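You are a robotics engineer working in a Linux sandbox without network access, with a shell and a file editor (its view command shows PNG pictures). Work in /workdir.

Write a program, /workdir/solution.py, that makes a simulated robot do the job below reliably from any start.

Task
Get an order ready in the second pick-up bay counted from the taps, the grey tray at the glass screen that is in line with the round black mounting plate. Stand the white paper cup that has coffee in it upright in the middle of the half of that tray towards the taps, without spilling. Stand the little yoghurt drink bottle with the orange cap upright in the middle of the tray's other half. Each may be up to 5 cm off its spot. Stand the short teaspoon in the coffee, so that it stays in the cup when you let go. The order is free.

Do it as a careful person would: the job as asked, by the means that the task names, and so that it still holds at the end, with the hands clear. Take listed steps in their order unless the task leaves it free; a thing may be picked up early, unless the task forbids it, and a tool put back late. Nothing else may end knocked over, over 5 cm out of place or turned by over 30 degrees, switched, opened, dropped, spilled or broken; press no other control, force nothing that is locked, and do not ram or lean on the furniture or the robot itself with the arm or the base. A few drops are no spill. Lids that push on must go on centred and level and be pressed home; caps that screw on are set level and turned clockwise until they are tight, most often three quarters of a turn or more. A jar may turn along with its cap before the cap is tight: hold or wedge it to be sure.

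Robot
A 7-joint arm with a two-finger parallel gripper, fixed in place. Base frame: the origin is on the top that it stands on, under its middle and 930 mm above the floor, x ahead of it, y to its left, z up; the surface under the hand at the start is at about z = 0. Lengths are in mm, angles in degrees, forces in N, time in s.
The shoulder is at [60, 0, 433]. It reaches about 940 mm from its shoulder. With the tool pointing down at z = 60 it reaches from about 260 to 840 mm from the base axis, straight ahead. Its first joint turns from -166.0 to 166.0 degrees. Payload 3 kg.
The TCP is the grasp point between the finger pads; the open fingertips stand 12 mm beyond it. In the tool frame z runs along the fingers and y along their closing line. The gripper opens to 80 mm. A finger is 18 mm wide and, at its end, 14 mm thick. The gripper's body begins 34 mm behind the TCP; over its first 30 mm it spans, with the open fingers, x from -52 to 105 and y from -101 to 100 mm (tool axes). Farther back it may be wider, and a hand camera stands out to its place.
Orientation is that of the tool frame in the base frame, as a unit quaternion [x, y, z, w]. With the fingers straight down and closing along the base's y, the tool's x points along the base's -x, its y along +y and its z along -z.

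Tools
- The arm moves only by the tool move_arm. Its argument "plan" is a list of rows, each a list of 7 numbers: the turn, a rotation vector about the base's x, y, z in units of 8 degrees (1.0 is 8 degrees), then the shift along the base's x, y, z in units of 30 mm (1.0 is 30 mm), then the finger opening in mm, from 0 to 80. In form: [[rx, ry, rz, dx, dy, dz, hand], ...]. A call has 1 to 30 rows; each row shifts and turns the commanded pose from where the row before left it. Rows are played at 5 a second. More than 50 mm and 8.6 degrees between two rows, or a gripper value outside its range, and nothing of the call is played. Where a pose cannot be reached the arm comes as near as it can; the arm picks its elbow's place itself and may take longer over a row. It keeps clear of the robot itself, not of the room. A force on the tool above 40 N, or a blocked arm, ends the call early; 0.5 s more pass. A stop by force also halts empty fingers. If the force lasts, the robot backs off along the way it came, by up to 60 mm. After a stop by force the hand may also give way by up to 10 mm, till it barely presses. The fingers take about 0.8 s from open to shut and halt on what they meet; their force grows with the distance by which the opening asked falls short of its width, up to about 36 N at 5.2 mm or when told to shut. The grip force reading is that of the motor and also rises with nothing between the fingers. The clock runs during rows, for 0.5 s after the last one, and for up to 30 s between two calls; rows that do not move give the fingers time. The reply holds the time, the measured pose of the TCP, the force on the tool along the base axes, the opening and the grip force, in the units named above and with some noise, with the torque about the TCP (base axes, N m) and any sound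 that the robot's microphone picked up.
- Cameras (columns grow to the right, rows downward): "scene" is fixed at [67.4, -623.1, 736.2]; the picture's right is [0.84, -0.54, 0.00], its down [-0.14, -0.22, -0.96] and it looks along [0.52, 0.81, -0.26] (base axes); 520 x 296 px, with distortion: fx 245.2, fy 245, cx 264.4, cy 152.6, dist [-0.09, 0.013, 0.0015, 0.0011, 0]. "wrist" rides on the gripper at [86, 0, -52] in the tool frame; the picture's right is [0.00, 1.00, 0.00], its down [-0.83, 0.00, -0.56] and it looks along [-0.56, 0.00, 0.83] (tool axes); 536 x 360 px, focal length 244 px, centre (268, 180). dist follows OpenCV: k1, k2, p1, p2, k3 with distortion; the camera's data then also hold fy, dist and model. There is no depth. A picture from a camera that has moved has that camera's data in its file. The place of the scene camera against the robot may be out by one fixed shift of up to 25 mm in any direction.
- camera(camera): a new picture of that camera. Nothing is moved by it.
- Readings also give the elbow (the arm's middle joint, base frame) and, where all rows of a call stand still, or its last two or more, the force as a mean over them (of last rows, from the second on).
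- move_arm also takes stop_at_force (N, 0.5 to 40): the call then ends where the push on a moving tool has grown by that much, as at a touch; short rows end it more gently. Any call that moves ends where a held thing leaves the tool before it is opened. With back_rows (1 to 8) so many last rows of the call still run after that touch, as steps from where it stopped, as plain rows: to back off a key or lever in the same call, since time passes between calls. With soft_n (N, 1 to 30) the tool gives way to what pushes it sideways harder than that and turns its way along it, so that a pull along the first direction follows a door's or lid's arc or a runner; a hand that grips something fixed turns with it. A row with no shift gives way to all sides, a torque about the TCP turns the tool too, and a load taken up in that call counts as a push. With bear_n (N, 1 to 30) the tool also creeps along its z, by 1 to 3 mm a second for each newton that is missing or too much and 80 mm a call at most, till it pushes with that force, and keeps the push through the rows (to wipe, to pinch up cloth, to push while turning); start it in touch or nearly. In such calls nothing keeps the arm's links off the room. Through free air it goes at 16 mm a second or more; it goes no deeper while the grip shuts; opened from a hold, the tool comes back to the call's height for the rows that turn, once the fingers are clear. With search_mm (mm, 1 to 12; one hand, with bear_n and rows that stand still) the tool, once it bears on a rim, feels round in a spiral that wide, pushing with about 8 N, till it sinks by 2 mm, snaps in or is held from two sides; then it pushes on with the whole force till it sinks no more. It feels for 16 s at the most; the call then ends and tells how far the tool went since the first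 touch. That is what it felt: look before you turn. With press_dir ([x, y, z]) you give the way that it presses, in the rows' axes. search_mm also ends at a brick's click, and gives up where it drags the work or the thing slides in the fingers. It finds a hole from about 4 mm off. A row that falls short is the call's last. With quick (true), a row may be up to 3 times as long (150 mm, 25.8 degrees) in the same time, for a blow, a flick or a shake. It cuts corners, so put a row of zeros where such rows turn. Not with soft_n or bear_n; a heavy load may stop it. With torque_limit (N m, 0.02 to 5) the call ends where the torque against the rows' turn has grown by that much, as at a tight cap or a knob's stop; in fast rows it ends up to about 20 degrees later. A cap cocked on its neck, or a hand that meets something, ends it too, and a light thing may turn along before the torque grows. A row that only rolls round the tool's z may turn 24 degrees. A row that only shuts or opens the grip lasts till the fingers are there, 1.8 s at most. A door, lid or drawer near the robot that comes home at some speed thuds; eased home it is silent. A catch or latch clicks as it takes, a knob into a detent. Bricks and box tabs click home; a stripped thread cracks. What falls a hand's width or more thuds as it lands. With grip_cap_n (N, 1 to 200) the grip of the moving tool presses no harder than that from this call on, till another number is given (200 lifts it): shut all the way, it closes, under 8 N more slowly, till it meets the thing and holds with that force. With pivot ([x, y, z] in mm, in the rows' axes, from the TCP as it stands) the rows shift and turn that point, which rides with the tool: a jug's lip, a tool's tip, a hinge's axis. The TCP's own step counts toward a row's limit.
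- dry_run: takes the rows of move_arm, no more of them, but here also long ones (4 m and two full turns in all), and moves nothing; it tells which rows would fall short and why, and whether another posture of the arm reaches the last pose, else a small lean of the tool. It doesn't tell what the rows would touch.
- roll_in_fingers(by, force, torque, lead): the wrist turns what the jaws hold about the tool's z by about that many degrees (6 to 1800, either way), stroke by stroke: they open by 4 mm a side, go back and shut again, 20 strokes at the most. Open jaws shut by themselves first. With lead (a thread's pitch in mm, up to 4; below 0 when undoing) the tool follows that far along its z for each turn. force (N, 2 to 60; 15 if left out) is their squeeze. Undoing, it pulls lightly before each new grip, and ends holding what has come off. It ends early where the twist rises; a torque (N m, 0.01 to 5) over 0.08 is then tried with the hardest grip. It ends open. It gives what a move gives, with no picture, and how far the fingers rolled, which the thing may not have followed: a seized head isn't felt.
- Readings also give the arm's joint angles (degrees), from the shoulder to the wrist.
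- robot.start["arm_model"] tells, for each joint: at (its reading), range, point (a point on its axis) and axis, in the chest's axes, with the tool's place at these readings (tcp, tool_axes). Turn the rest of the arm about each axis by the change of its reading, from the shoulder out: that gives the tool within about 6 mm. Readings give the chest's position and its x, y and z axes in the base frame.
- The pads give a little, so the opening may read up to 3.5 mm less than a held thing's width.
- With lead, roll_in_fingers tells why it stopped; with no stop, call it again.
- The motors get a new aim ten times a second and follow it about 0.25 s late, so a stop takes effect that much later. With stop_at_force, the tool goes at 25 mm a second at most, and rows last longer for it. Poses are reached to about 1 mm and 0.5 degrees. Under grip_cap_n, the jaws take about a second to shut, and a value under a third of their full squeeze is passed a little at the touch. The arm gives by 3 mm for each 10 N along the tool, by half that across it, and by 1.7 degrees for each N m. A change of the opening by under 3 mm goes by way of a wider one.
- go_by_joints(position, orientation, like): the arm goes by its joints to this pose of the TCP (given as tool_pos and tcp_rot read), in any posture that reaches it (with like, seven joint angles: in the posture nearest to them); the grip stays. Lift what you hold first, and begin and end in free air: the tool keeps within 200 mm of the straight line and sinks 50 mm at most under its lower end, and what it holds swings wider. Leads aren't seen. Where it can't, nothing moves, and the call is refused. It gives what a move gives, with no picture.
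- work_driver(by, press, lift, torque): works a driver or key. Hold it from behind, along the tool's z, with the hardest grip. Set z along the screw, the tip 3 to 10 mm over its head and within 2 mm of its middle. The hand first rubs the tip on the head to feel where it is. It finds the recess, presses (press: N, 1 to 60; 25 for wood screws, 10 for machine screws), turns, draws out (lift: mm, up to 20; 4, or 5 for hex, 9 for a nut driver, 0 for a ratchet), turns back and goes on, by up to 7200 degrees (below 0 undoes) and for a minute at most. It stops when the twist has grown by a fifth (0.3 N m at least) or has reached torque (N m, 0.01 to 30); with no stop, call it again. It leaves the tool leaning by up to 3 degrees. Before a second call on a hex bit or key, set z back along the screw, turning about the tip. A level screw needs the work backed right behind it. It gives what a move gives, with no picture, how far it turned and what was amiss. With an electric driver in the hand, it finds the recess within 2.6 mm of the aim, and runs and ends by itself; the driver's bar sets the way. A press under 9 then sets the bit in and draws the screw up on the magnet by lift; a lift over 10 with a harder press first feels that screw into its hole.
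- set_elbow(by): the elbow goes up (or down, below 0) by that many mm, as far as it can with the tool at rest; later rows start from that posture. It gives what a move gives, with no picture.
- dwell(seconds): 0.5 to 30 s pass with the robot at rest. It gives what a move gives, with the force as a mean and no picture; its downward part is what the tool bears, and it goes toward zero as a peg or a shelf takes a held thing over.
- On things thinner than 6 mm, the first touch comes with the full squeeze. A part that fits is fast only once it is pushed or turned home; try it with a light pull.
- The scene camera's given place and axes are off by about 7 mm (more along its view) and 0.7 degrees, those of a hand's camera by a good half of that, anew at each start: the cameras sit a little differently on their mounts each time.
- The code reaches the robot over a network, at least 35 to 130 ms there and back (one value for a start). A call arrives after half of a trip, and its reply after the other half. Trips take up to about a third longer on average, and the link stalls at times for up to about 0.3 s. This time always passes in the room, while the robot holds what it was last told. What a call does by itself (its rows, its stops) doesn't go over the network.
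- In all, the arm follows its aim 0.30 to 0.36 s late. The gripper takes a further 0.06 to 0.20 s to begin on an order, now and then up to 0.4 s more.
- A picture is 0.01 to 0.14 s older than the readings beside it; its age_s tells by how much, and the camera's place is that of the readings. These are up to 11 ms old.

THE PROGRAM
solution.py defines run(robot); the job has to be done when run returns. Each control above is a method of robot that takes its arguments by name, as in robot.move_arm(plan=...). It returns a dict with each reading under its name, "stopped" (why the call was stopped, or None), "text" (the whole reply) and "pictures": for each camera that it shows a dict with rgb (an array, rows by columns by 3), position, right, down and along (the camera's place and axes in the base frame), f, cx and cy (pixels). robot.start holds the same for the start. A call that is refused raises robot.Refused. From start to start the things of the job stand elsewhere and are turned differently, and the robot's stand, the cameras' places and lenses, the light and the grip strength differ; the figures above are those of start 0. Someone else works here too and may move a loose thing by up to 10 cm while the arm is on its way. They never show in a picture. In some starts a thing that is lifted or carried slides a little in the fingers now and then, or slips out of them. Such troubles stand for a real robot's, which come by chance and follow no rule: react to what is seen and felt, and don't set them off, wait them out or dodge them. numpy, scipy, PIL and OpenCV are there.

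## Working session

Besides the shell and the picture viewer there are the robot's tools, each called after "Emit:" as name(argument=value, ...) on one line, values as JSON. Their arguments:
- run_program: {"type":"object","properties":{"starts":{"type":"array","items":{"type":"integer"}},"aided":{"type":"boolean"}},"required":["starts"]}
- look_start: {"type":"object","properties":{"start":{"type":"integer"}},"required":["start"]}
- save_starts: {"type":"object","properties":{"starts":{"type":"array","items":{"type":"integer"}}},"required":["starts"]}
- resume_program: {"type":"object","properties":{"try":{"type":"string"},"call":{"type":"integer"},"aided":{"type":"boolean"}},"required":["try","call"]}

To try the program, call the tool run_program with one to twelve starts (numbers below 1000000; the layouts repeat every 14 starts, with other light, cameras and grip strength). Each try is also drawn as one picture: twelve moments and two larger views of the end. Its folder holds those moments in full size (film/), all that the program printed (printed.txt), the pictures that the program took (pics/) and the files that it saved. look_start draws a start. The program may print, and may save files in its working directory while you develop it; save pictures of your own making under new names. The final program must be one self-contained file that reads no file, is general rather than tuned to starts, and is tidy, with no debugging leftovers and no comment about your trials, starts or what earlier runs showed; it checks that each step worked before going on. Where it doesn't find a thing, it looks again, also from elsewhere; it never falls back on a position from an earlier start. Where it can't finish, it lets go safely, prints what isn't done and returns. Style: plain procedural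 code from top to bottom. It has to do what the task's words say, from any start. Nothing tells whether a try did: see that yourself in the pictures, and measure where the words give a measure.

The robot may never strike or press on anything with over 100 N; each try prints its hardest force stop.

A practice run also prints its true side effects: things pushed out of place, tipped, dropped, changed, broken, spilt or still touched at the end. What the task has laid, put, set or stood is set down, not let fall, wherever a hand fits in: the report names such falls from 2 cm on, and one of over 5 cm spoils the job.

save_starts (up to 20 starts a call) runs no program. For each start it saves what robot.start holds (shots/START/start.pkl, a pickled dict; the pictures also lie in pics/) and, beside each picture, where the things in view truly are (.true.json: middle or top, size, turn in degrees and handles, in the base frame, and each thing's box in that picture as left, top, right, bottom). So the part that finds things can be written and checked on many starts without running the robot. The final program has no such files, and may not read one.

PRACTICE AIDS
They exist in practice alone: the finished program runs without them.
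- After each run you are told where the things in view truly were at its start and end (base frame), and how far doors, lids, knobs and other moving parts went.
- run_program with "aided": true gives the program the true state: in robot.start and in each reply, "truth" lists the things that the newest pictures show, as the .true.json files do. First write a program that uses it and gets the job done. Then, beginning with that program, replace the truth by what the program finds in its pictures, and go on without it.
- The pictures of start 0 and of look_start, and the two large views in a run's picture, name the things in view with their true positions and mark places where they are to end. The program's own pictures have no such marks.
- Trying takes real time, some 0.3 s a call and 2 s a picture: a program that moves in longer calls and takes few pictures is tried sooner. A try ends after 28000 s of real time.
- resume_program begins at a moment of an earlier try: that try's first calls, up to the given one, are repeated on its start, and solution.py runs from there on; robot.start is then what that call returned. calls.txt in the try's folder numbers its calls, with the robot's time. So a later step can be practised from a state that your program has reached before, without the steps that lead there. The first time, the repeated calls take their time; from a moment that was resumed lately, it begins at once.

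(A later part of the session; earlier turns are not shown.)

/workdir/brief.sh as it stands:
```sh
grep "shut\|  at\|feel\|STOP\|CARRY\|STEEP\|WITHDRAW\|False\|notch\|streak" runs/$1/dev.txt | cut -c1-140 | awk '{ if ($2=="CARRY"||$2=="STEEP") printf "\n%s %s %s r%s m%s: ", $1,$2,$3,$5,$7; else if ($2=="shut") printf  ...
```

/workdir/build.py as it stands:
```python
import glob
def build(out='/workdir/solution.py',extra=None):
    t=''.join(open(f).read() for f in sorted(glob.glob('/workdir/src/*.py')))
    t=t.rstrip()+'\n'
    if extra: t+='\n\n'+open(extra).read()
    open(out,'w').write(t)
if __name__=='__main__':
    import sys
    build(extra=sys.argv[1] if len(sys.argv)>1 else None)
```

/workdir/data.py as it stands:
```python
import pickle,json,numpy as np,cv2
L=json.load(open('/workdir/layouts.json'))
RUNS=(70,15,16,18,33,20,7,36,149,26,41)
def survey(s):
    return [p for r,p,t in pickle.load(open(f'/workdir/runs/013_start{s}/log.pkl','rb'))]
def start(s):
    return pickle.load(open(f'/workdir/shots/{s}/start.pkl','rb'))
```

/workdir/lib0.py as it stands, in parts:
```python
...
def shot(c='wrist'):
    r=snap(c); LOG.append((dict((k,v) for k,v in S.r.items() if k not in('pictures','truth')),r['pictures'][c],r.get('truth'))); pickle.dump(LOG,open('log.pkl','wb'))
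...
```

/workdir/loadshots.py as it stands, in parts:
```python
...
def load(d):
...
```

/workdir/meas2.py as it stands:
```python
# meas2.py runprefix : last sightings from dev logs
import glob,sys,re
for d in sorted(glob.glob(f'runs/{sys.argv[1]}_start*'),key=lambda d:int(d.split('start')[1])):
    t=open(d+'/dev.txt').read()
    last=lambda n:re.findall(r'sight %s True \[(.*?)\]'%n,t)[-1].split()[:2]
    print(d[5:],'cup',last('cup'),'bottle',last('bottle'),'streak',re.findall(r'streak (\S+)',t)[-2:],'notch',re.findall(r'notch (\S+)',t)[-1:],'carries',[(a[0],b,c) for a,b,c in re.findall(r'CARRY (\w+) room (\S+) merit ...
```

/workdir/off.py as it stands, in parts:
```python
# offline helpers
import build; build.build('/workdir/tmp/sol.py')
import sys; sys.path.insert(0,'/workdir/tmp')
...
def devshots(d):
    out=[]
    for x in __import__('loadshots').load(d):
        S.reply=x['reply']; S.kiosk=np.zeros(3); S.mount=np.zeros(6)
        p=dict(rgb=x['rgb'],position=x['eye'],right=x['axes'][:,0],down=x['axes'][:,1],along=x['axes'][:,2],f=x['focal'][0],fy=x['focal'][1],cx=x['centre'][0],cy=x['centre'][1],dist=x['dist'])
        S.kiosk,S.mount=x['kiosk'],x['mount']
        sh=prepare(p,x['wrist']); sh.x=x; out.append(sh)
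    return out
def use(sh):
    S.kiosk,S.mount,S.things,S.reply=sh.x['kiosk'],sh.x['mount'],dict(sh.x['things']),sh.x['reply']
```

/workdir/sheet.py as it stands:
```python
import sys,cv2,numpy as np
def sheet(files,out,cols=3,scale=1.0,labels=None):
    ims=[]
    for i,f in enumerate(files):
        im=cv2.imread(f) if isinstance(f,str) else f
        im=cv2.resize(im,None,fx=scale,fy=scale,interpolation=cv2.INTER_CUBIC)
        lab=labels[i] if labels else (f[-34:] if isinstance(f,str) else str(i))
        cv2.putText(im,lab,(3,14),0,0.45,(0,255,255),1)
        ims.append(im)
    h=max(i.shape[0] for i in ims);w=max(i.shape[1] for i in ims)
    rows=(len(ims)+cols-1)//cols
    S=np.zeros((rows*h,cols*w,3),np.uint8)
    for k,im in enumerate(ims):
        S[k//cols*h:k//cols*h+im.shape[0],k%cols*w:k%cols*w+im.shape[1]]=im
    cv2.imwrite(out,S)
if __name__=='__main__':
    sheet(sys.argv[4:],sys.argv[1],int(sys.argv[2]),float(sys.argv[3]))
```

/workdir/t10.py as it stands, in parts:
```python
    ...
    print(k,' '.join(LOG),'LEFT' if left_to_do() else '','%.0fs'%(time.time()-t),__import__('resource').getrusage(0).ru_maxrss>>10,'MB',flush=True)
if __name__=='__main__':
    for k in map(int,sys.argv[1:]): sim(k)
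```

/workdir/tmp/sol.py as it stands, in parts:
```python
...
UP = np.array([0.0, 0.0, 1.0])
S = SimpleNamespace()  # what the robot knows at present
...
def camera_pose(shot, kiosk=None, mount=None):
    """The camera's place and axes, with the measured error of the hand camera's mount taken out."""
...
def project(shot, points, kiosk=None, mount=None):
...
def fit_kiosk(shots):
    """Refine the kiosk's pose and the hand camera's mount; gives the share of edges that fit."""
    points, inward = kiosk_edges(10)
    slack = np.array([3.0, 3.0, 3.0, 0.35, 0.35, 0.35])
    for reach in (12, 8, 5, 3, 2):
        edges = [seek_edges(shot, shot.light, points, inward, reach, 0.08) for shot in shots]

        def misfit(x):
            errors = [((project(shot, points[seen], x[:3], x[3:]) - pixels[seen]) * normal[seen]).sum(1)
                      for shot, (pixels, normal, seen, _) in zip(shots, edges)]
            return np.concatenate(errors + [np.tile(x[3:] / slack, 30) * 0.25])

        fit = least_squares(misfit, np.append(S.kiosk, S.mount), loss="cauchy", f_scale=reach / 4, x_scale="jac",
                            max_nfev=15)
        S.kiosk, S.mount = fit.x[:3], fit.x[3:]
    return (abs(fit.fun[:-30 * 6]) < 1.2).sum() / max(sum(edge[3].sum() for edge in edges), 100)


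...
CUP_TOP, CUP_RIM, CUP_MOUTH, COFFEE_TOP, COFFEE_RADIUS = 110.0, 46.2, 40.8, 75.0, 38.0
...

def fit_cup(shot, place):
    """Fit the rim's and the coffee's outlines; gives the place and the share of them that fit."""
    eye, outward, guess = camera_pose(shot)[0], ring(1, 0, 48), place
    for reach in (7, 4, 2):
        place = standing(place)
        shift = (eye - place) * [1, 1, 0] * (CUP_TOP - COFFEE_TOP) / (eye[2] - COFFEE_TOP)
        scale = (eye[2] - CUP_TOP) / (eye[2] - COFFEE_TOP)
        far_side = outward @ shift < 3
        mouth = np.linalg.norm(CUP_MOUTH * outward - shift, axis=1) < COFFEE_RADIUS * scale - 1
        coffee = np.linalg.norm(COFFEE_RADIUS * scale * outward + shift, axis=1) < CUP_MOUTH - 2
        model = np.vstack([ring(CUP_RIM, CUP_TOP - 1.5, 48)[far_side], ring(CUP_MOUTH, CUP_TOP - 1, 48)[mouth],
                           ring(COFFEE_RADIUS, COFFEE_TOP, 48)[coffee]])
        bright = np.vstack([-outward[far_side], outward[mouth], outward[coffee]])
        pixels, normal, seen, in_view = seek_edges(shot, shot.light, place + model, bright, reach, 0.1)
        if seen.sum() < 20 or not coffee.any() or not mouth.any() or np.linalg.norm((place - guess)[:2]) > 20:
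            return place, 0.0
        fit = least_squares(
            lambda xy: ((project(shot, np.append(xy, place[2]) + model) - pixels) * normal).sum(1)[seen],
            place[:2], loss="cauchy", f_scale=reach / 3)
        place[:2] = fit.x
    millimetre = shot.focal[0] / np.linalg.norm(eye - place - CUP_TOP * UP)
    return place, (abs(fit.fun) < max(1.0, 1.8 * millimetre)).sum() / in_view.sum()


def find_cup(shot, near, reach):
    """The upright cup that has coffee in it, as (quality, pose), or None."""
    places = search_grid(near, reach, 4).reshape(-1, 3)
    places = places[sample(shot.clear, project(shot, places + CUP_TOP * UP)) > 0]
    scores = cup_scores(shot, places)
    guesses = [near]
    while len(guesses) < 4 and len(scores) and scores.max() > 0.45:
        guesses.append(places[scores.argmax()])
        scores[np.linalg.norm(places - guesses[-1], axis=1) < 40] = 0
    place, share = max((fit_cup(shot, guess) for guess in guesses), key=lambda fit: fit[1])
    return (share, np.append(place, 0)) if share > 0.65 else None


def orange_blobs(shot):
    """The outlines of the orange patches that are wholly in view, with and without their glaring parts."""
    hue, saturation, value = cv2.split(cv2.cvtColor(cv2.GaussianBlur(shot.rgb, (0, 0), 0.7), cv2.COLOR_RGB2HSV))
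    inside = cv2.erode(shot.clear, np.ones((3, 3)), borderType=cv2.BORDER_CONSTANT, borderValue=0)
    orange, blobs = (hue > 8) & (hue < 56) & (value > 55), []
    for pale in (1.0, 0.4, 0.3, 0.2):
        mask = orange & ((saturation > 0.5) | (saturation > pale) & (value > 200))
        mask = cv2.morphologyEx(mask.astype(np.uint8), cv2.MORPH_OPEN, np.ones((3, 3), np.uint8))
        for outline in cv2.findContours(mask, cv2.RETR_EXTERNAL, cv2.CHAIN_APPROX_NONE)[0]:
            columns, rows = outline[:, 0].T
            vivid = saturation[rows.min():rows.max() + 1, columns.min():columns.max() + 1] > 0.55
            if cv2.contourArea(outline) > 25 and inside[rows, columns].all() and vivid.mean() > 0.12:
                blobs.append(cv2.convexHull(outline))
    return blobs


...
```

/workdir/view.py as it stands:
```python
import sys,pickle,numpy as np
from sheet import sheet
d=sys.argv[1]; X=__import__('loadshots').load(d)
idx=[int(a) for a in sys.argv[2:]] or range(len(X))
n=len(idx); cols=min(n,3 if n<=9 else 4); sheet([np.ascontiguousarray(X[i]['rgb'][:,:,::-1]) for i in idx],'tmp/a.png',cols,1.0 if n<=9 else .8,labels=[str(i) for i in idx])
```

Emit:
run_program(starts=[300,301,302,303,304,305,306,307,308,309,310,311])

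```text
start 300: the program ran to its end; ended at 435 s after 218 calls; force stops 0; side effects: none; picture: runs/037_start300/film.png
truly, at the start (base frame, mm): 
truly, at the end (base frame, mm): large paper cup middle [492.0, 462.0, 59.0], turned -170.0 degrees; second pick-up bay top [471.0, 512.0, 4.0], turned 135.0 degrees; yoghurt drink middle [420.0, 535.0, 56.0], turned -37.0 degrees; teaspoon middle [508.0, 474.0, 76.0], turned -136.0 degrees; lid middle [420.0, 535.0, 106.0], turned -37.0 degrees; second hatch shutter middle [533.0, 573.0, 79.0], slid to 0.0 (shut 0.0, open 158.0); clear plastic cup middle [509.0, 110.0, 85.0], turned -135.0 degrees; clear plastic cup middle [509.0, 110.0, 77.0], turned -68.0 degrees; clear plastic cup middle [509.0, 110.0, 69.0], turned 0.0 degrees; clear plastic cup middle [509.0, 110.0, 61.0], turned 67.0 degrees
truly, parts that move: second hatch shutter slides from 0 (shut) to 158 (open) mm: 0 at the start, 0 to 0 on the way, 0 at the end; third hatch shutter slides from 0 (shut) to 158 (open) mm: 0 at the start, 0 to 0 on the way, 0 at the end
Trouble: the spoon slipped out of the fingers.
Trouble: the fingers missed the spoon.
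Trouble: the fingers did not get down beside the spoon.
The order is ready.

start 301: the program ran to its end; ended at 322 s after 133 calls; force stops 0; side effects: none; picture: runs/037_start301/film.png
truly, at the start (base frame, mm): large paper cup middle [788.0, 40.0, 55.0], turned -125.0 degrees; second pick-up bay top [259.0, 582.0, 4.0], turned 135.0 degrees; yoghurt drink middle [531.0, 146.0, 52.0], turned 165.0 degrees; teaspoon middle [222.0, 402.0, 7.0], turned -122.0 degrees; clear plastic cup middle [297.0, 181.0, 85.0], turned -135.0 degrees; clear plastic cup middle [297.0, 181.0, 77.0], turned -68.0 degrees; clear plastic cup middle [297.0, 181.0, 69.0], turned 0.0 degrees; clear plastic cup middle [297.0, 181.0, 61.0], turned 67.0 degrees
truly, at the end (base frame, mm): large paper cup middle [279.0, 532.0, 59.0], turned -125.0 degrees; second pick-up bay top [259.0, 582.0, 4.0], turned 135.0 degrees; yoghurt drink middle [205.0, 607.0, 56.0], turned 65.0 degrees; teaspoon middle [290.0, 549.0, 76.0], turned -125.0 degrees; lid middle [205.0, 607.0, 106.0], turned 65.0 degrees; second hatch shutter middle [321.0, 644.0, 79.0], slid to 0.0 (shut 0.0, open 158.0); clear plastic cup middle [297.0, 181.0, 85.0], turned -135.0 degrees; clear plastic cup middle [297.0, 181.0, 77.0], turned -68.0 degrees; clear plastic cup middle [297.0, 181.0, 69.0], turned 0.0 degrees; clear plastic cup middle [297.0, 181.0, 61.0], turned 67.0 degrees
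truly, parts that move: second hatch shutter slides from 0 (shut) to 158 (open) mm: 0 at the start, 0 to 0 on the way, 0 at the end
The order is ready.

start 302: the program ran to its end; ended at 297 s after 128 calls; force stops 0; side effects: none; picture: runs/037_start302/film.png
truly, at the start (base frame, mm): large paper cup middle [880.0, -74.0, 55.0], turned -30.0 degrees; second pick-up bay top [471.0, 512.0, 4.0], turned 135.0 degrees; yoghurt drink middle [601.0, 303.0, 52.0], turned -56.0 degrees; teaspoon middle [209.0, 477.0, 7.0], turned -47.0 degrees; small paper cup middle [54.0, 543.0, 79.0], turned 135.0 degrees; lid middle [601.0, 303.0, 102.0], turned -56.0 degrees; small paper cup middle [-68.0, 419.0, 79.0], turned -158.0 degrees; second hatch shutter middle [533.0, 573.0, 79.0], slid to 0.0 (shut 0.0, open 158.0)
truly, at the end (base frame, mm): large paper cup middle [490.0, 462.0, 59.0], turned 38.0 degrees; second pick-up bay top [471.0, 512.0, 4.0], turned 135.0 degrees; yoghurt drink middle [420.0, 537.0, 56.0], turned -25.0 degrees; teaspoon middle [509.0, 479.0, 76.0], turned -135.0 degrees; lid middle [420.0, 537.0, 106.0], turned -25.0 degrees; second hatch shutter middle [533.0, 573.0, 79.0], slid to 0.0 (shut 0.0, open 158.0); clear plastic cup middle [509.0, 110.0, 85.0], turned -135.0 degrees; clear plastic cup middle [509.0, 110.0, 77.0], turned -68.0 degrees; small paper cup middle [54.0, 543.0, 79.0], turned 135.0 degrees; clear plastic cup middle [509.0, 110.0, 69.0], turned 0.0 degrees; clear plastic cup middle [509.0, 110.0, 61.0], turned 67.0 degrees
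truly, parts that move: second hatch shutter slides from 0 (shut) to 158 (open) mm: 0 at the start, 0 to 0 on the way, 0 at the end; first hatch shutter slides from 0 (shut) to 158 (open) mm: 0 at the start, 0 to 0 on the way, 0 at the end
Trouble: the spoon slipped out of the fingers.
The order is ready.

start 303: the program ran to its end; ended at 249 s after 113 calls; force stops 0; side effects: none; picture: runs/037_start303/film.png
truly, at the start (base frame, mm): 
truly, at the end (base frame, mm): large paper cup middle [675.0, 31.0, 59.0], turned -108.0 degrees; second pick-up bay top [695.0, 79.0, 4.0], turned 90.0 degrees; yoghurt drink middle [675.0, 132.0, 56.0], turned 63.0 degrees; teaspoon middle [692.0, 33.0, 74.0], turned -173.0 degrees; lid middle [675.0, 132.0, 106.0], turned 63.0 degrees; second hatch shutter middle [783.0, 79.0, 79.0], slid to 0.0 (shut 0.0, open 158.0); clear plastic cup middle [438.0, -232.0, 85.0], turned 180.0 degrees; clear plastic cup middle [438.0, -232.0, 77.0], turned -112.0 degrees; clear plastic cup middle [438.0, -232.0, 69.0], turned -45.0 degrees; clear plastic cup middle [438.0, -232.0, 61.0], turned 23.0 degrees; small paper cup middle [422.0, 396.0, 79.0], turned 90.0 degrees
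truly, parts that move: second hatch shutter slides from 0 (shut) to 158 (open) mm: 0 at the start, 0 to 0 on the way, 0 at the end
The order is ready.

start 304: the program ran to its end; ended at 280 s after 110 calls; force stops 0; side effects: none; picture: runs/037_start304/film.png
truly, at the start (base frame, mm): 
truly, at the end (base frame, mm): large paper cup middle [278.0, 674.0, 59.0], turned 11.0 degrees; second pick-up bay top [259.0, 724.0, 4.0], turned 135.0 degrees; yoghurt drink middle [210.0, 748.0, 56.0], turned -120.0 degrees; teaspoon middle [292.0, 685.0, 75.0], turned -140.0 degrees; lid middle [210.0, 748.0, 106.0], turned -120.0 degrees; second hatch shutter middle [321.0, 786.0, 79.0], slid to 0.0 (shut 0.0, open 158.0)
truly, parts that move: second hatch shutter slides from 0 (shut) to 158 (open) mm: 0 at the start, 0 to 0 on the way, 0 at the end
The order is ready.

start 305: the program ran to its end; ended at 282 s after 114 calls; force stops 0; side effects: none; picture: runs/037_start305/film.png
truly, at the start (base frame, mm): large paper cup middle [915.0, -47.0, 55.0], turned -26.0 degrees; second pick-up bay top [471.0, 512.0, 4.0], turned 135.0 degrees; yoghurt drink middle [643.0, 313.0, 52.0], turned -27.0 degrees; teaspoon middle [421.0, 361.0, 9.0], turned -147.0 degrees; small paper cup middle [54.0, 543.0, 79.0], turned 135.0 degrees
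truly, at the end (base frame, mm): large paper cup middle [489.0, 465.0, 59.0], turned 14.0 degrees; second pick-up bay top [471.0, 512.0, 4.0], turned 135.0 degrees; yoghurt drink middle [419.0, 538.0, 56.0], turned -6.0 degrees; teaspoon middle [499.0, 478.0, 74.0], turned -131.0 degrees; lid middle [419.0, 538.0, 106.0], turned -6.0 degrees; second hatch shutter middle [533.0, 573.0, 79.0], slid to 0.0 (shut 0.0, open 158.0); clear plastic cup middle [509.0, 110.0, 85.0], turned -135.0 degrees; clear plastic cup middle [509.0, 110.0, 77.0], turned -68.0 degrees; clear plastic cup middle [509.0, 110.0, 69.0], turned 0.0 degrees; clear plastic cup middle [509.0, 110.0, 61.0], turned 67.0 degrees; small paper cup middle [54.0, 543.0, 79.0], turned 135.0 degrees
truly, parts that move: second hatch shutter slides from 0 (shut) to 158 (open) mm: 0 at the start, 0 to 0 on the way, 0 at the end; third hatch shutter slides from 0 (shut) to 158 (open) mm: 0 at the start, 0 to 0 on the way, 0 at the end
The order is ready.

start 306: the program ran to its end; ended at 289 s after 131 calls; force stops 0; side effects: none; picture: runs/037_start306/film.png
truly, at the start (base frame, mm): large paper cup middle [743.0, 57.0, 55.0], turned -83.0 degrees; second pick-up bay top [471.0, 512.0, 4.0], turned 135.0 degrees; yoghurt drink middle [711.0, 245.0, 52.0], turned 78.0 degrees; teaspoon middle [585.0, 317.0, 7.0], turned -141.0 degrees; clear plastic cup middle [509.0, 110.0, 85.0], turned -135.0 degrees; clear plastic cup middle [509.0, 110.0, 77.0], turned -67.0 degrees; clear plastic cup middle [509.0, 110.0, 69.0], turned 0.0 degrees; clear plastic cup middle [509.0, 110.0, 61.0], turned 68.0 degrees; lid middle [711.0, 245.0, 102.0], turned 78.0 degrees; second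 hatch shutter middle [533.0, 573.0, 79.0], slid to 0.0 (shut 0.0, open 158.0)
truly, at the end (base frame, mm): large paper cup middle [491.0, 461.0, 59.0], turned -14.0 degrees; second pick-up bay top [471.0, 512.0, 4.0], turned 135.0 degrees; yoghurt drink middle [420.0, 537.0, 56.0], turned 98.0 degrees; teaspoon middle [501.0, 477.0, 75.0], turned -125.0 degrees; lid middle [420.0, 537.0, 106.0], turned 98.0 degrees; second hatch shutter middle [533.0, 573.0, 79.0], slid to 0.0 (shut 0.0, open 158.0); clear plastic cup middle [509.0, 110.0, 85.0], turned -135.0 degrees; clear plastic cup middle [509.0, 110.0, 77.0], turned -67.0 degrees; clear plastic cup middle [509.0, 110.0, 69.0], turned 0.0 degrees; clear plastic cup middle [509.0, 110.0, 61.0], turned 68.0 degrees
truly, parts that move: second hatch shutter slides from 0 (shut) to 158 (open) mm: 0 at the start, 0 to 0 on the way, 0 at the end
The order is ready.

start 307: the program ran to its end; ended at 293 s after 115 calls; force stops 0; side effects: none; picture: runs/037_start307/film.png
truly, at the start (base frame, mm): 
truly, at the end (base frame, mm): large paper cup middle [674.0, 78.0, 59.0], turned 2.0 degrees; second pick-up bay top [695.0, 129.0, 4.0], turned 90.0 degrees; yoghurt drink middle [676.0, 181.0, 56.0], turned -133.0 degrees; teaspoon middle [690.0, 73.0, 75.0], turned 169.0 degrees; lid middle [676.0, 181.0, 106.0], turned -133.0 degrees; second hatch shutter middle [782.0, 129.0, 79.0], slid to 0.0 (shut 0.0, open 158.0); clear plastic cup middle [438.0, -182.0, 85.0], turned -180.0 degrees; clear plastic cup middle [438.0, -182.0, 77.0], turned -112.0 degrees; clear plastic cup middle [438.0, -182.0, 69.0], turned -45.0 degrees; clear plastic cup middle [438.0, -182.0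, 61.0], turned 23.0 degrees
truly, parts that move: second hatch shutter slides from 0 (shut) to 158 (open) mm: 0 at the start, 0 to 0 on the way, 0 at the end
The order is ready.

start 308: the program ran to its end; ended at 388 s after 197 calls; force stops 0; side effects: none; picture: runs/037_start308/film.png
truly, at the start (base frame, mm): 
truly, at the end (base frame, mm): large paper cup middle [502.0, 458.0, 59.0], turned -59.0 degrees; second pick-up bay top [471.0, 512.0, 4.0], turned 135.0 degrees; yoghurt drink middle [420.0, 536.0, 56.0], turned -113.0 degrees; teaspoon middle [514.0, 474.0, 75.0], turned -128.0 degrees; lid middle [420.0, 536.0, 106.0], turned -113.0 degrees; second hatch shutter middle [533.0, 573.0, 79.0], slid to 0.0 (shut 0.0, open 158.0); clear plastic cup middle [509.0, 110.0, 85.0], turned -135.0 degrees; clear plastic cup middle [509.0, 110.0, 77.0], turned -68.0 degrees; clear plastic cup middle [509.0, 110.0, 69.0], turned 0.0 degrees; clear plastic cup middle [509.0, 110.0, 61.0], turned 67.0 degrees
truly, parts that move: second hatch shutter slides from 0 (shut) to 158 (open) mm: 0 at the start, 0 to 0 on the way, 0 at the end
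Trouble: the spoon slipped out of the fingers.
Trouble: the cup could not be carried on (stopped in row 12: the force on the tool changed by as much as was asked; the commanded pose now lies on the row's line, as far along as the tool got).
Trouble: the cup is no longer where it was.
Trouble: the cup is no longer where it was.
The order is ready.

start 309: the program ran to its end; ended at 305 s after 145 calls; force stops 0; side effects: none; picture: runs/037_start309/film.png
truly, at the start (base frame, mm): 
truly, at the end (base frame, mm): large paper cup middle [511.0, -454.0, 59.0], turned -123.0 degrees; second pick-up bay top [547.0, -436.0, 4.0], turned 45.0 degrees; yoghurt drink middle [570.0, -384.0, 56.0], turned 70.0 degrees; teaspoon middle [525.0, -465.0, 75.0], turned 136.0 degrees; lid middle [570.0, -384.0, 106.0], turned 70.0 degrees; second hatch shutter middle [609.0, -498.0, 79.0], slid to 0.0 (shut 0.0, open 158.0); clear plastic cup middle [146.0, -474.0, 85.0], turned 135.0 degrees; clear plastic cup middle [146.0, -474.0, 77.0], turned -158.0 degrees; clear plastic cup middle [146.0, -474.0, 69.0], turned -90.0 degrees; clear plastic cup middle [146.0, -474.0, 61.0], turned -23.0 degrees
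truly, parts that move: second hatch shutter slides from 0 (shut) to 158 (open) mm: 0 at the start, 0 to 0 on the way, 0 at the end
The order is ready.

start 310: the program ran to its end; ended at 322 s after 120 calls; force stops 0; side effects: none; picture: runs/037_start310/film.png
truly, at the start (base frame, mm): 
truly, at the end (base frame, mm): large paper cup middle [422.0, 534.0, 59.0], turned 40.0 degrees; second pick-up bay top [401.0, 582.0, 4.0], turned 135.0 degrees; yoghurt drink middle [349.0, 609.0, 56.0], turned 0.0 degrees; teaspoon middle [432.0, 549.0, 75.0], turned -123.0 degrees; lid middle [349.0, 609.0, 106.0], turned 0.0 degrees; second hatch shutter middle [462.0, 644.0, 79.0], slid to 0.0 (shut 0.0, open 158.0); clear plastic cup middle [438.0, 181.0, 85.0], turned -135.0 degrees; clear plastic cup middle [438.0, 181.0, 77.0], turned -68.0 degrees; clear plastic cup middle [438.0, 181.0, 69.0], turned 0.0 degrees; clear plastic cup middle [438.0, 181.0, 61.0], turned 67.0 degrees
truly, parts that move: second hatch shutter slides from 0 (shut) to 158 (open) mm: 0 at the start, 0 to 0 on the way, 0 at the end; third hatch shutter slides from 0 (shut) to 158 (open) mm: 0 at the start, 0 to 0 on the way, 0 at the end
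The order is ready.

start 311: the program ran to its end; ended at 349 s after 116 calls; force stops 0; side effects: none; picture: runs/037_start311/film.png
truly, at the start (base frame, mm): large paper cup middle [616.0, 316.0, 55.0], turned 172.0 degrees; second pick-up bay top [471.0, 512.0, 4.0], turned 135.0 degrees; yoghurt drink middle [407.0, 229.0, 52.0], turned 32.0 degrees; teaspoon middle [223.0, 524.0, 7.0], turned -148.0 degrees; lid middle [407.0, 229.0, 102.0], turned 32.0 degrees; clear plastic cup middle [509.0, 110.0, 85.0], turned -135.0 degrees; clear plastic cup middle [509.0, 110.0, 77.0], turned -68.0 degrees; clear plastic cup middle [509.0, 110.0, 69.0], turned 0.0 degrees; clear plastic cup middle [509.0, 110.0, 61.0], turned 67.0 degrees
truly, at the end (base frame, mm): large paper cup middle [487.0, 464.0, 59.0], turned -166.0 degrees; second pick-up bay top [471.0, 512.0, 4.0], turned 135.0 degrees; yoghurt drink middle [419.0, 536.0, 56.0], turned 42.0 degrees; teaspoon middle [496.0, 478.0, 75.0], turned -127.0 degrees; lid middle [419.0, 536.0, 106.0], turned 42.0 degrees; second hatch shutter middle [533.0, 573.0, 79.0], slid to 0.0 (shut 0.0, open 158.0); clear plastic cup middle [509.0, 110.0, 85.0], turned -135.0 degrees; clear plastic cup middle [509.0, 110.0, 77.0], turned -68.0 degrees; clear plastic cup middle [509.0, 110.0, 69.0], turned 0.0 degrees; clear plastic cup middle [509.0, 110.0, 61.0], turned 67.0 degrees
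truly, parts that move: second hatch shutter slides from 0 (shut) to 158 (open) mm: 0 at the start, 0 to 0 on the way, 0 at the end; third hatch shutter slides from 0 (shut) to 158 (open) mm: 0 at the start, 0 to 0 on the way, 0 at the end
The order is ready.
```

```bash
cd /workdir; python3 meas2.py 037 | cut -c1-230; sh brief.sh 037_start300 | cut -c1-330; sh brief.sh 037_start308 | cut -c1-330
```

```text
037_start300 cup ['50.', '-21.'] bottle ['-54.', '-20.'] streak ['0.0', '14.3'] notch ['0.16'] carries [('s', '18', '31'), ('s', '17', '31'), ('b', '18', '9'), ('c', '14', '9'), ('s', '18', '31'), ('s', '18', '31'), ('s', '18', '3
037_start301 cup ['49.', '-22.'] bottle ['-56.', '-21.'] streak ['13.7'] notch [] carries [('s', '18', '31'), ('b', '4', '9'), ('c', '8', '9'), ('c', '14', '9')]
037_start302 cup ['48.', '-22.'] bottle ['-55.', '-19.'] streak ['3.3', '4.2'] notch ['0.65'] carries [('s', '18', '31'), ('s', '18', '31'), ('b', '18', '9'), ('c', '12', '9')]
037_start303 cup ['48.', '-20.'] bottle ['-54.', '-21.'] streak ['16.1'] notch [] carries [('s', '16', '31'), ('b', '18', '9'), ('b', '18', '9'), ('c', '14', '9')]
037_start304 cup ['49.', '-23.'] bottle ['-52.', '-19.'] streak ['14.8'] notch [] carries [('s', '18', '31'), ('b', '6', '9'), ('c', '12', '9')]
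037_start305 cup ['45.', '-21.'] bottle ['-56.', '-19.'] streak ['15.0'] notch [] carries [('s', '18', '31'), ('b', '18', '9'), ('c', '9', '9')]
037_start306 cup ['49.', '-23.'] bottle ['-55.', '-20.'] streak ['15.0'] notch [] carries [('s', '11', '31'), ('s', '18', '31'), ('b', '18', '9'), ('c', '12', '9')]
037_start307 cup ['50.', '-22.'] bottle ['-53.', '-20.'] streak ['15.6'] notch [] carries [('s', '18', '31'), ('b', '6', '9'), ('c', '12', '9')]
037_start308 cup ['59.', '-16.'] bottle ['-54.', '-19.'] streak ['14.7'] notch [] carries [('s', '18', '31'), ('s', '18', '31'), ('s', '18', '31'), ('b', '18', '9'), ('c', '10', '13'), ('c', '14', '28'), ('c', '16', '28'), ('c', '
037_start309 cup ['37.', '-12.'] bottle ['-54.', '-20.'] streak ['14.9'] notch [] carries [('s', '18', '31'), ('b', '13', '9'), ('c', '4', '13'), ('c', '14', '9'), ('c', '14', '9'), ('c', '14', '9')]
037_start310 cup ['50.', '-20.'] bottle ['-55.', '-18.'] streak ['15.8'] notch [] carries [('s', '18', '31'), ('b', '9', '9'), ('b', '10', '9'), ('b', '10', '9'), ('c', '12', '9')]
037_start311 cup ['44.', '-24.'] bottle ['-55.', '-20.'] streak ['15.5'] notch [] carries [('s', '18', '31'), ('b', '6', '9'), ('b', '6', '9'), ('b', '6', '9'), ('b', '16', '9'), ('c', '18', '9')]

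16 CARRY spoon r18 m42:  <sight spoon False>
38 CARRY spoon r17 m38:  S feel True 14.4]5.5 | 5.5 5.5 5.5 5.5 5.5 5.5 feel False 30.8]
90 CARRY bottle r18 m36: 33.2 | 32.8 32.8 32.8 32.8 32.8 32.8 S feel True 110.8]
150 CARRY cup r14 m34: 1.6 | 1.5 1.5 1.5 1.5 1.5 1.5 S feel True 102.2]
210 STEEP room rmerit mp: 8.2 | 8.2 S <WITHDRAW spoon > <streak 0.0 > <notch 0.16 > <streak 1.4 > <notch 0.11 > <streak 0.9 > <notch 0.13 >
260 CARRY spoon r18 m44:  S feel True 28.3]0.1 | <WITHDRAW spoon > <streak 3.3 > <notch 0.14 > <streak 0.0 > <notch 0.09 > <streak 0.0 > <notch 0.12 >
302 CARRY spoon r18 m38:  feel False 21.7] <WITHDRAW spoon > <streak 0.0 > <notch 0.12 > <streak 0.0 > <notch 0.10 > <streak 0.0 > <notch 0.16 >
344 CARRY spoon r18 m36:  S feel True 28.4]5.3 | 5.3 5.3 5.3 5.3 5.3 5.3 S feel True 33.3]
388 STEEP room rmerit mp: 8.2 | 8.2 8.2 8.2 8.2 S feel True 136.4] <streak 14.3 >

16 CARRY spoon r18 m39:  <sight spoon False>
37 CARRY spoon r18 m40:  S feel True 12.3]5.3 | 5.3 S <WITHDRAW spoon >
77 CARRY spoon r18 m39:  S feel True 12.3]4.9 | 4.9 4.9 4.9 4.9 4.9 4.9 S feel True 31.7]
125 CARRY bottle r18 m40: 32.8 | 32.8 32.8 32.8 32.8 32.8 32.8 S feel True 103.6]
177 CARRY cup r10 m31: 2.4 | 2.4 S <WITHDRAW cup > S feel True 102.6] <sight cup False>
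219 CARRY cup r14 m30:  <sight cup False> <sight cup False> <WITHDRAW cup > <sight cup False> <sight cup False>
251 CARRY cup r16 m29:  <sight cup False> <WITHDRAW cup > <sight cup False> <sight cup False>
272 CARRY cup r14 m21: 1.9 | 1.9 1.9 1.9 1.9 1.9 1.9 feel False 98.8]
334 STEEP room rmerit mp: 7.6 | 7.6 7.9 7.9 7.9 S feel True 134.7] <streak 14.7 >
```

```bash
cd /workdir; awk '$1>=176 && $1<=335' runs/037_start308/dev.txt | grep -v travel | cut -c1-150 | head -60
```

```text
177 snap 14
177 sight bottle True [-54. -19.   4.   0.]
177 CARRY cup room 10 merit 31 p [471. -23. 101.] head 113 tilt 26 q [-27.  41.  38. 105. -11.  23. -57.] lift 13.0 goal [ 540. -130.    0.  -70.]
186 snap 15
186 sight cup True [511. -10.   4.   0.]
190 snap 16
190 sight cup True [511.  -8.   4.   0.]
195 shut 2.4 36.7 [473. -24. 100.]
197   at [471. -24. 108.] 2.4 [0.2, 0.0, -2.2] [-14.  62.  28.  89. -15.  17. -56.]
200 STOP stopped in row 12: the force on the tool changed by as much as [486. -68. 111.] 
200 WITHDRAW cup
203 STOP stopped in row 6: the force on the tool changed by as much as  [488. -70. 103.] 
203 feel True [487.8, -69.6, 102.6]
216 snap 17
216 sight cup False [524. -83.   0.   0.]
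219 snap 18
219 sight cup True [527. -89.   0.   0.]
219 CARRY cup room 14 merit 30 p [563. -68.  97.] head 118 tilt 17 q [ 14.  59. -28.  58.  42.  75. -90.] lift 28.0 goal [ 52. -22.   4. -50.]
226 snap 19
226 sight cup True [525. -88.   0.   0.]
234 snap 20
234 sight cup False [525. -88.   0.   0.]
236 snap 21
236 sight cup False [525. -88.   0.   0.]
236 WITHDRAW cup
242 snap 22
242 sight cup False [525. -88.   0.   0.]
246 snap 23
246 sight cup False [525. -88.   0.   0.]
251 snap 24
251 sight cup True [527. -89.   0.   0.]
251 CARRY cup room 16 merit 29 p [492. -68.  97.] head 64 tilt 33 q [ 67.  49. -56. 114.  83.  25. -60.] lift 28.0 goal [ 52. -22.   4.  40.]
259 snap 25
259 sight cup False [527. -89.   0.   0.]
259 WITHDRAW cup
264 snap 26
264 sight cup False [527. -89.   0.   0.]
267 snap 27
267 sight cup False [527. -89.   0.   0.]
272 snap 28
272 sight cup True [528. -89.   0.   0.]
272 CARRY cup room 14 merit 21 p [564. -68.  97.] head 118 tilt 17 q [ 15.  59. -30.  58.  43.  75. -91.] lift 28.0 goal [ 52. -22.   4. -50.]
281 snap 29
281 sight cup True [525. -88.   0.   0.]
285 snap 30
285 sight cup True [522. -85.   0.   0.]
291 shut 1.9 37.5 [561. -66.  97.]
293   at [562. -68. 125.] 1.9 [0.6, 0.0, -2.4] [ 14.  69. -22.  57.  42.  64. -90.]
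303   at [325. -78. 126.] 1.9 [0.6, -0.3, -2.9] [ 37.  43. -19. 106.  50.  39. -92.]
308   at [247. -79. 125.] 1.9 [0.1, 0.3, -3.1] [ 44.  39. -17. 114.  54.  33. -90.]
313   at [169. -80. 125.] 1.9 [0.1, 1.1, -3.3] [ 49.  36. -14. 118.  54.  28. -85.]
317   at [  88. -114.  124.] 1.9 [-0.6, 0.3, -3.0] [ 66.  34. -14. 128.  72.   6. -40.]
321   at [ 91. -35. 125.] 1.9 [-0.8, -0.2, -2.8] [ 70.  43. -22. 115.  62.  15. -28.]
326 feel False [91.1, -37.2, 98.8]
334 snap 31
334 sight cup True [ 59. -16.   4.   0.]
334 STEEP room 14 merit 31 p [-119. -190.   22.] head 121 tilt 35 q [ 25.  68.  61.  88. -50.  96.  22.] (0, -140, 135) 100 47 pred [ 21.  74.  54.  9
```

```bash
cd /workdir; awk '$1>=209 && $1<=390' runs/037_start300/dev.txt | grep -v "travel\|streak\|notch\|sight cup\|sight bottle" | cut -c1-130 | head -60
```

```text
210 snap 14
210 STEEP room 18 merit 35 p [-114. -200.   22.] head 123 tilt 40 q [ 30.  68.  57.  83. -47. 101.  19.] (0, -140, 135) 90 43 pred
222 snap 15
222 sight spoon True [ -83. -248.   16.  303.]
226 snap 16
226 sight spoon True [ -84. -246.   16.  302.]
233 shut 8.2 30.3 [-113. -201.   22.]
235   at [-113. -202.   48.] 8.2 [0.4, -0.1, 0.4] [ 26.  70.  49.  97. -51.  85.  23.]
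237 STOP stopped in row 11: the held thing left the tool; the commanded [ -38. -145.  129.] [[1.0, -0.0002, 0.0], [0.0002, 1.0, 0.
237 WITHDRAW spoon
251 snap 17
254 snap 18
257 snap 19
260 snap 20
260 sight spoon True [ -65. -212.   16.  294.]
260 CARRY spoon room 18 merit 44 p [ -67. -207.   28.] head 114 tilt 0 q [-10.  39.  66. 139. -61.  41.  35.] lift 31.0 goal [ -84
265 snap 21
265 sight spoon True [ -65. -214.   16.  294.]
270 snap 22
270 sight spoon True [ -65. -214.   16.  294.]
276 STOP stopped in row 9: the force on the tool changed by as much as  [ -68. -210.   28.] 
276 feel True [-67.9, -209.9, 28.3]
279 shut 0.1 23.8 [ -68. -208.   33.]
279 WITHDRAW spoon
293 snap 23
296 snap 24
299 snap 25
302 snap 26
302 sight spoon True [ -64. -215.   16.  298.]
302 CARRY spoon room 18 merit 38 p [ -75. -193.   30.] head 118 tilt 15 q [ 10.  41.  56. 121. -43.  59.  20.] lift 31.0 goal [ -8
310 snap 27
310 sight spoon True [ -63. -216.   16.  298.]
314 snap 28
314 sight spoon True [ -63. -216.   16.  299.]
320 feel False [-75.0, -193.3, 21.7]
320 WITHDRAW spoon
334 snap 29
337 snap 30
341 snap 31
344 snap 32
344 sight spoon True [ -63. -215.   16.  298.]
344 CARRY spoon room 18 merit 36 p [ -65. -211.   28.] head 118 tilt 0 q [ -0.  27.  56. 141. -47.  32.  22.] lift 31.0 goal [ -84
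349 snap 33
349 sight spoon True [ -62. -218.   16.  298.]
357 snap 34
357 sight spoon True [ -63. -217.   16.  299.]
362 STOP stopped in row 8: the force on the tool changed by as much as  [ -65. -214.   28.] 
362 feel True [-65.2, -214.3, 28.4]
365 shut 5.3 30.8 [ -64. -214.   29.]
367   at [ -65. -214.   43.] 5.3 [1.4, 0.1, -0.6] [ 22.  47.  28. 130. -71.  21.  40.]
369   at [ -75. -244.   42.] 5.3 [0.3, 0.1, 0.3] [ 25.  45.  27. 134. -75.  19.  46.]
371   at [ -80. -245.   44.] 5.3 [0.4, -0.6, 0.2] [ 26.  45.  27. 134. -76.  19.  48.]
373   at [ -83. -244.   43.] 5.3 [-0.4, 0.3, -0.2] [ 26.  45.  27. 133. -75.  19.  47.]
375   at [ -87. -246.   43.] 5.3 [0.3, -0.2, -1.0] [ 26.  45.  27. 133. -76.  20.  46.]
376   at [ -86. -245.   44.] 5.3 [-0.3, 0.3, -0.1] [ 26.  45.  28. 133. -75.  20.  45.]
380 STOP stopped in row 6: the force on the tool changed by as much as  [ -88. -244.   33.] 
380 feel True [-87.9, -243.9, 33.3]
388 snap 35
388 sight spoon True [ -87. -242.   16.  301.]
388 STEEP room 16 merit 28 p [-116. -195.   22.] head 121 tilt 35 q [ 20.  77.  71.  88. -60. 103.  27.] (0, -140, 135) 90 47 pred
```

```bash
cd /workdir; python3 view.py 037_start308 17 18 19 20 21 22 25 26 30
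```

```text
(no output)
```

View /workdir/tmp/a.png

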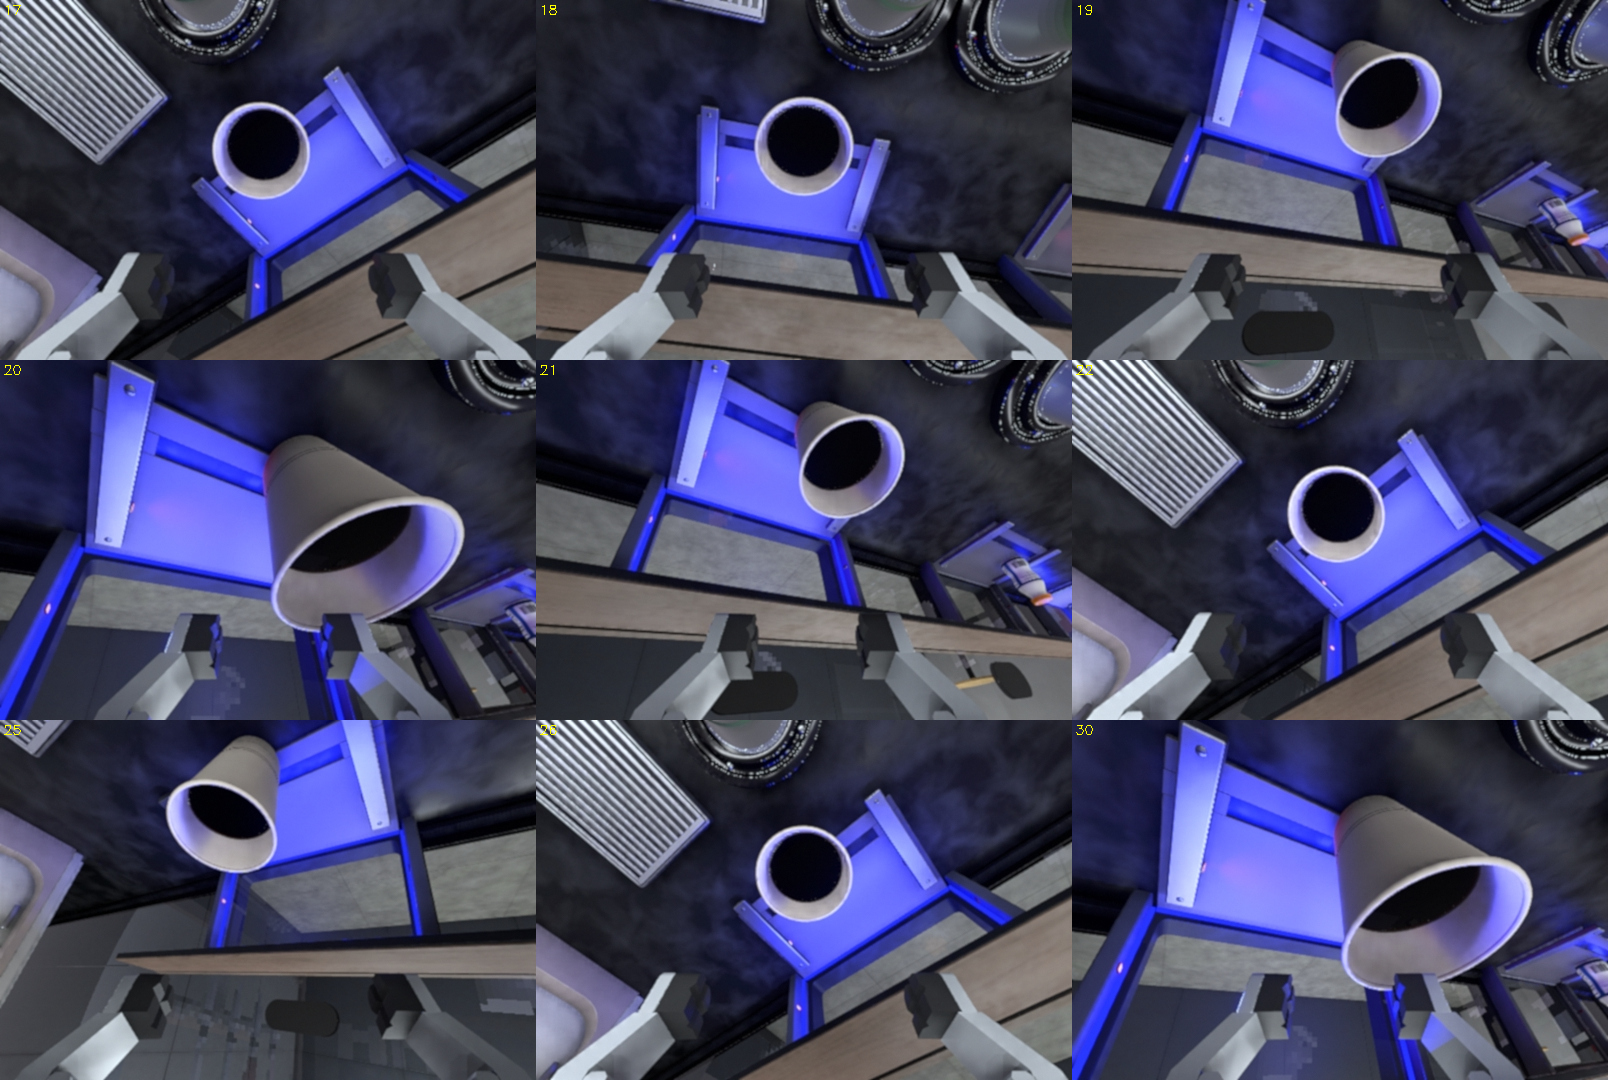

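```bash
cd /workdir; cat > t33.py <<'E'
from off import *
src=open('tmp/sol.py').read()
def variant(*subs):
    t=src[src.index('def fit_cup'):src.index('def orange_blobs')].replace('if share > 0.65 else None','')
    for a,b in subs:
        assert a in t,a
        t=t.replace(a,b)
    exec(t,sol.__dict__)
TILT=[('''        fit = least_squares(
            lambda xy: ((project(shot, np.append(xy, place[2]) + model) - pixels) * normal).sum(1)[seen],
            place[:2], loss="cauchy", f_scale=reach / 3)
        place[:2] = fit.x
''','''
        def misfit(x):
            points = np.append(x[:2], place[2]) + model + np.outer(x[2] + on_rim * (model[:, :2] @ x[3:]) / CUP_RIM, UP)
            return np.append(((project(shot, points) - pixels) * normal).sum(1)[seen], x[2:] * STIFF)

        on_rim = model[:, 2] > COFFEE_TOP
        fit = least_squares(misfit, np.append(place[:2], np.zeros(3)), loss="cauchy", f_scale=reach / 3)
        place[:2] = fit.x[:2]
'''),('(abs(fit.fun) <','(abs(fit.fun[:-3]) <')]
if __name__=='__main__':
  X=devshots('037_start308')
  for name,v,st in (('old',[],0),('tol3',[('max(1.0, 1.8 * millimetre)','max(1.5, 3 * millimetre)')],0),('tol3 reach',[('max(1.0, 1.8 * millimetre)','max(1.5, 3 * millimetre)'),('(7, 4, 2)','(8, 5, 4)')],0),('tilt .3',TILT+[('(7, 4, 2)','(8, 5, 4)')],.3)):
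    variant(*v); sol.STIFF=st; out=[]
    for i in (15,16,17,18,19,20,21,22,25,26,30):
        use(X[i]); q,p=sol.find_cup(X[i],S.things['cup'][:3],130); out.append('%.2f(%d,%d)'%(q,*p[:2].round()))
    print(name,*out)
E
python3 t33.py
```

```text
old 0.93(511,-10) 1.00(511,-8) 0.63(527,-88) 0.65(527,-89) 0.65(525,-88) 0.63(521,-84) 0.65(525,-88) 0.58(527,-89) 0.52(529,-87) 0.57(527,-88) 0.63(522,-85)
tol3 0.95(511,-10) 1.00(511,-8) 0.72(527,-88) 0.67(527,-89) 0.73(525,-88) 0.63(521,-84) 0.73(525,-88) 0.70(527,-89) 0.72(529,-87) 0.67(527,-88) 0.63(522,-85)
tol3 reach 0.95(511,-10) 1.00(511,-9) 0.72(527,-89) 0.67(527,-89) 0.71(525,-88) 0.72(521,-84) 0.71(525,-88) 0.70(527,-89) 0.69(530,-86) 0.69(527,-89) 0.70(522,-84)
tilt .3 0.95(511,-7) 1.00(511,-7) 0.73(526,-90) 0.67(527,-89) 0.65(531,-92) 0.67(522,-85) 0.63(531,-93) 0.70(526,-90) 0.38(526,-92) 0.69(526,-90) 0.70(522,-86)
```

```bash
cd /workdir; cat > t34.py <<'E'
from t33 import *
V={'old':[],'mean':[('shot, shot.light, place + model','shot, np.log(shot.rgb.mean(2)+15), place + model')],
'rg':[('shot, shot.light, place + model','shot, np.log(shot.rgb[...,:2].mean(2)+15), place + model')],
'rg3':[('shot, shot.light, place + model','shot, np.log(shot.rgb[...,:2].mean(2)+15), place + model'),('max(1.0, 1.8 * millimetre)','max(1.3, 2.6 * millimetre)'),('(7, 4, 2)','(7, 4, 3)')]}
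if __name__=='__main__':
  X=devshots('037_start308')
  for name,v in V.items():
    variant(*v); out=[]
    for i in (15,16,17,18,19,20,21,22,25,26,30):
        use(X[i]); q,p=sol.find_cup(X[i],S.things['cup'][:3],130); out.append('%.2f(%d,%d)'%(q,*p[:2].round()))
    print(name,*out)
E
python3 t34.py
```

```text
old 0.93(511,-10) 1.00(511,-8) 0.63(527,-88) 0.65(527,-89) 0.65(525,-88) 0.63(521,-84) 0.65(525,-88) 0.58(527,-89) 0.52(529,-87) 0.57(527,-88) 0.63(522,-85)
mean 0.93(511,-10) 1.00(510,-8) 0.99(527,-89) 1.00(527,-89) 0.74(525,-88) 0.63(521,-84) 0.76(525,-88) 0.94(527,-89) 0.59(530,-87) 0.94(527,-89) 0.63(522,-85)
rg 0.98(511,-10) 1.00(511,-8) 0.99(527,-89) 1.00(527,-89) 0.74(525,-88) 0.66(521,-84) 0.77(525,-88) 0.96(527,-89) 0.59(530,-87) 0.93(527,-89) 0.66(522,-85)
rg3 0.98(511,-10) 1.00(511,-8) 1.00(527,-89) 1.00(527,-89) 0.85(525,-88) 0.68(521,-84) 0.85(525,-88) 1.00(527,-90) 0.66(530,-87) 1.00(527,-89) 0.71(526,-82)
```

```bash
cd /workdir; cat > t35.py <<'E'
from t34 import *
V['rgt']=V['rg']+TILT+[('(7, 4, 2)','(7, 4, 3)')]; sol.STIFF=.3; del V['mean']
runs=sorted(d.split('/')[-1] for d in glob.glob('runs/0*_start*') if d.split('/')[-1][:3] in('031','037'))[int(sys.argv[1])::2]
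res=[]
for r in runs:
    X=devshots(r)
    for i,sh in enumerate(X):
        if i<3 or sh.x['held']: continue
        use(sh); eye=camera_pose(sh)[0]; row={}
        known=[x.x['things']['cup'] for x in X[max(i-1,0):i+3] if 'cup' in x.x['things']]
        for name,v in V.items():
            variant(*v); q,p=sol.find_cup(sh,eye,650); row[name]=(q,p,any(np.hypot(*(p-k)[:2])<20 for k in known))
        res.append((r,i,row))
pickle.dump(res,open(f'tmp/cp{sys.argv[1]}.pkl','wb'))
E
(timeout 560 python3 t35.py 0 > tmp/o1 2>&1 &  sleep 3; timeout 560 python3 t35.py 1 > tmp/o2 2>&1; wait); cat tmp/o1 tmp/o2
python3 - <<'E'
import pickle,numpy as np
np.set_printoptions(precision=2,suppress=True,linewidth=170)
res=pickle.load(open('tmp/cp0.pkl','rb'))+pickle.load(open('tmp/cp1.pkl','rb'))
for n in res[0][2]:
    T=np.array([x[2][n][0] for x in res if x[2][n][2]]); F=sorted([(round(float(x[2][n][0]),2),x[0][4:],x[1],x[2][n][1][:2].round().tolist()) for x in res if not x[2][n][2]])[::-1]
    print(n,len(T),np.percentile(T,[0,1,3,10,50]),(T<.65).sum(),F[:6])
E
```

```text
old 144 [0.   0.21 0.59 0.79 0.98] 11 [(0.79, 'start309', 6, [522.0, -182.0]), (0.78, 'start304', 6, [536.0, -198.0]), (0.49, 'start206', 10, [502.0, -212.0]), (0.47, 'start302', 6, [-194.0, -322.0]), (0.46, 'start103', 8, [337.0, 17.0]), (0.45, 'start98', 20, [-248.0, -303.0])]
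rg 144 [0.   0.24 0.64 0.82 0.98] 5 [(0.74, 'start309', 6, [522.0, -182.0]), (0.71, 'start304', 6, [538.0, -196.0]), (0.51, 'start206', 10, [503.0, -213.0]), (0.5, 'start306', 4, [-567.0, -49.0]), (0.47, 'start302', 6, [-194.0, -322.0]), (0.44, 'start98', 3, [-162.0, -210.0])]
rg3 144 [0.   0.28 0.73 0.93 1.  ] 2 [(0.9, 'start304', 6, [537.0, -196.0]), (0.89, 'start309', 6, [522.0, -182.0]), (0.64, 'start306', 4, [-567.0, -50.0]), (0.6, 'start206', 10, [502.0, -213.0]), (0.59, 'start99', 6, [479.0, -175.0]), (0.54, 'start301', 6, [453.0, -155.0])]
rgt 142 [0.   0.25 0.76 0.82 0.98] 3 [(0.76, 'start304', 6, [537.0, -191.0]), (0.63, 'start309', 6, [518.0, -179.0]), (0.57, 'start102', 3, [-183.0, -213.0]), (0.56, 'start99', 6, [482.0, -174.0]), (0.56, 'start306', 5, [222.0, -2.0]), (0.56, 'start206', 10, [504.0, -214.0])]
```

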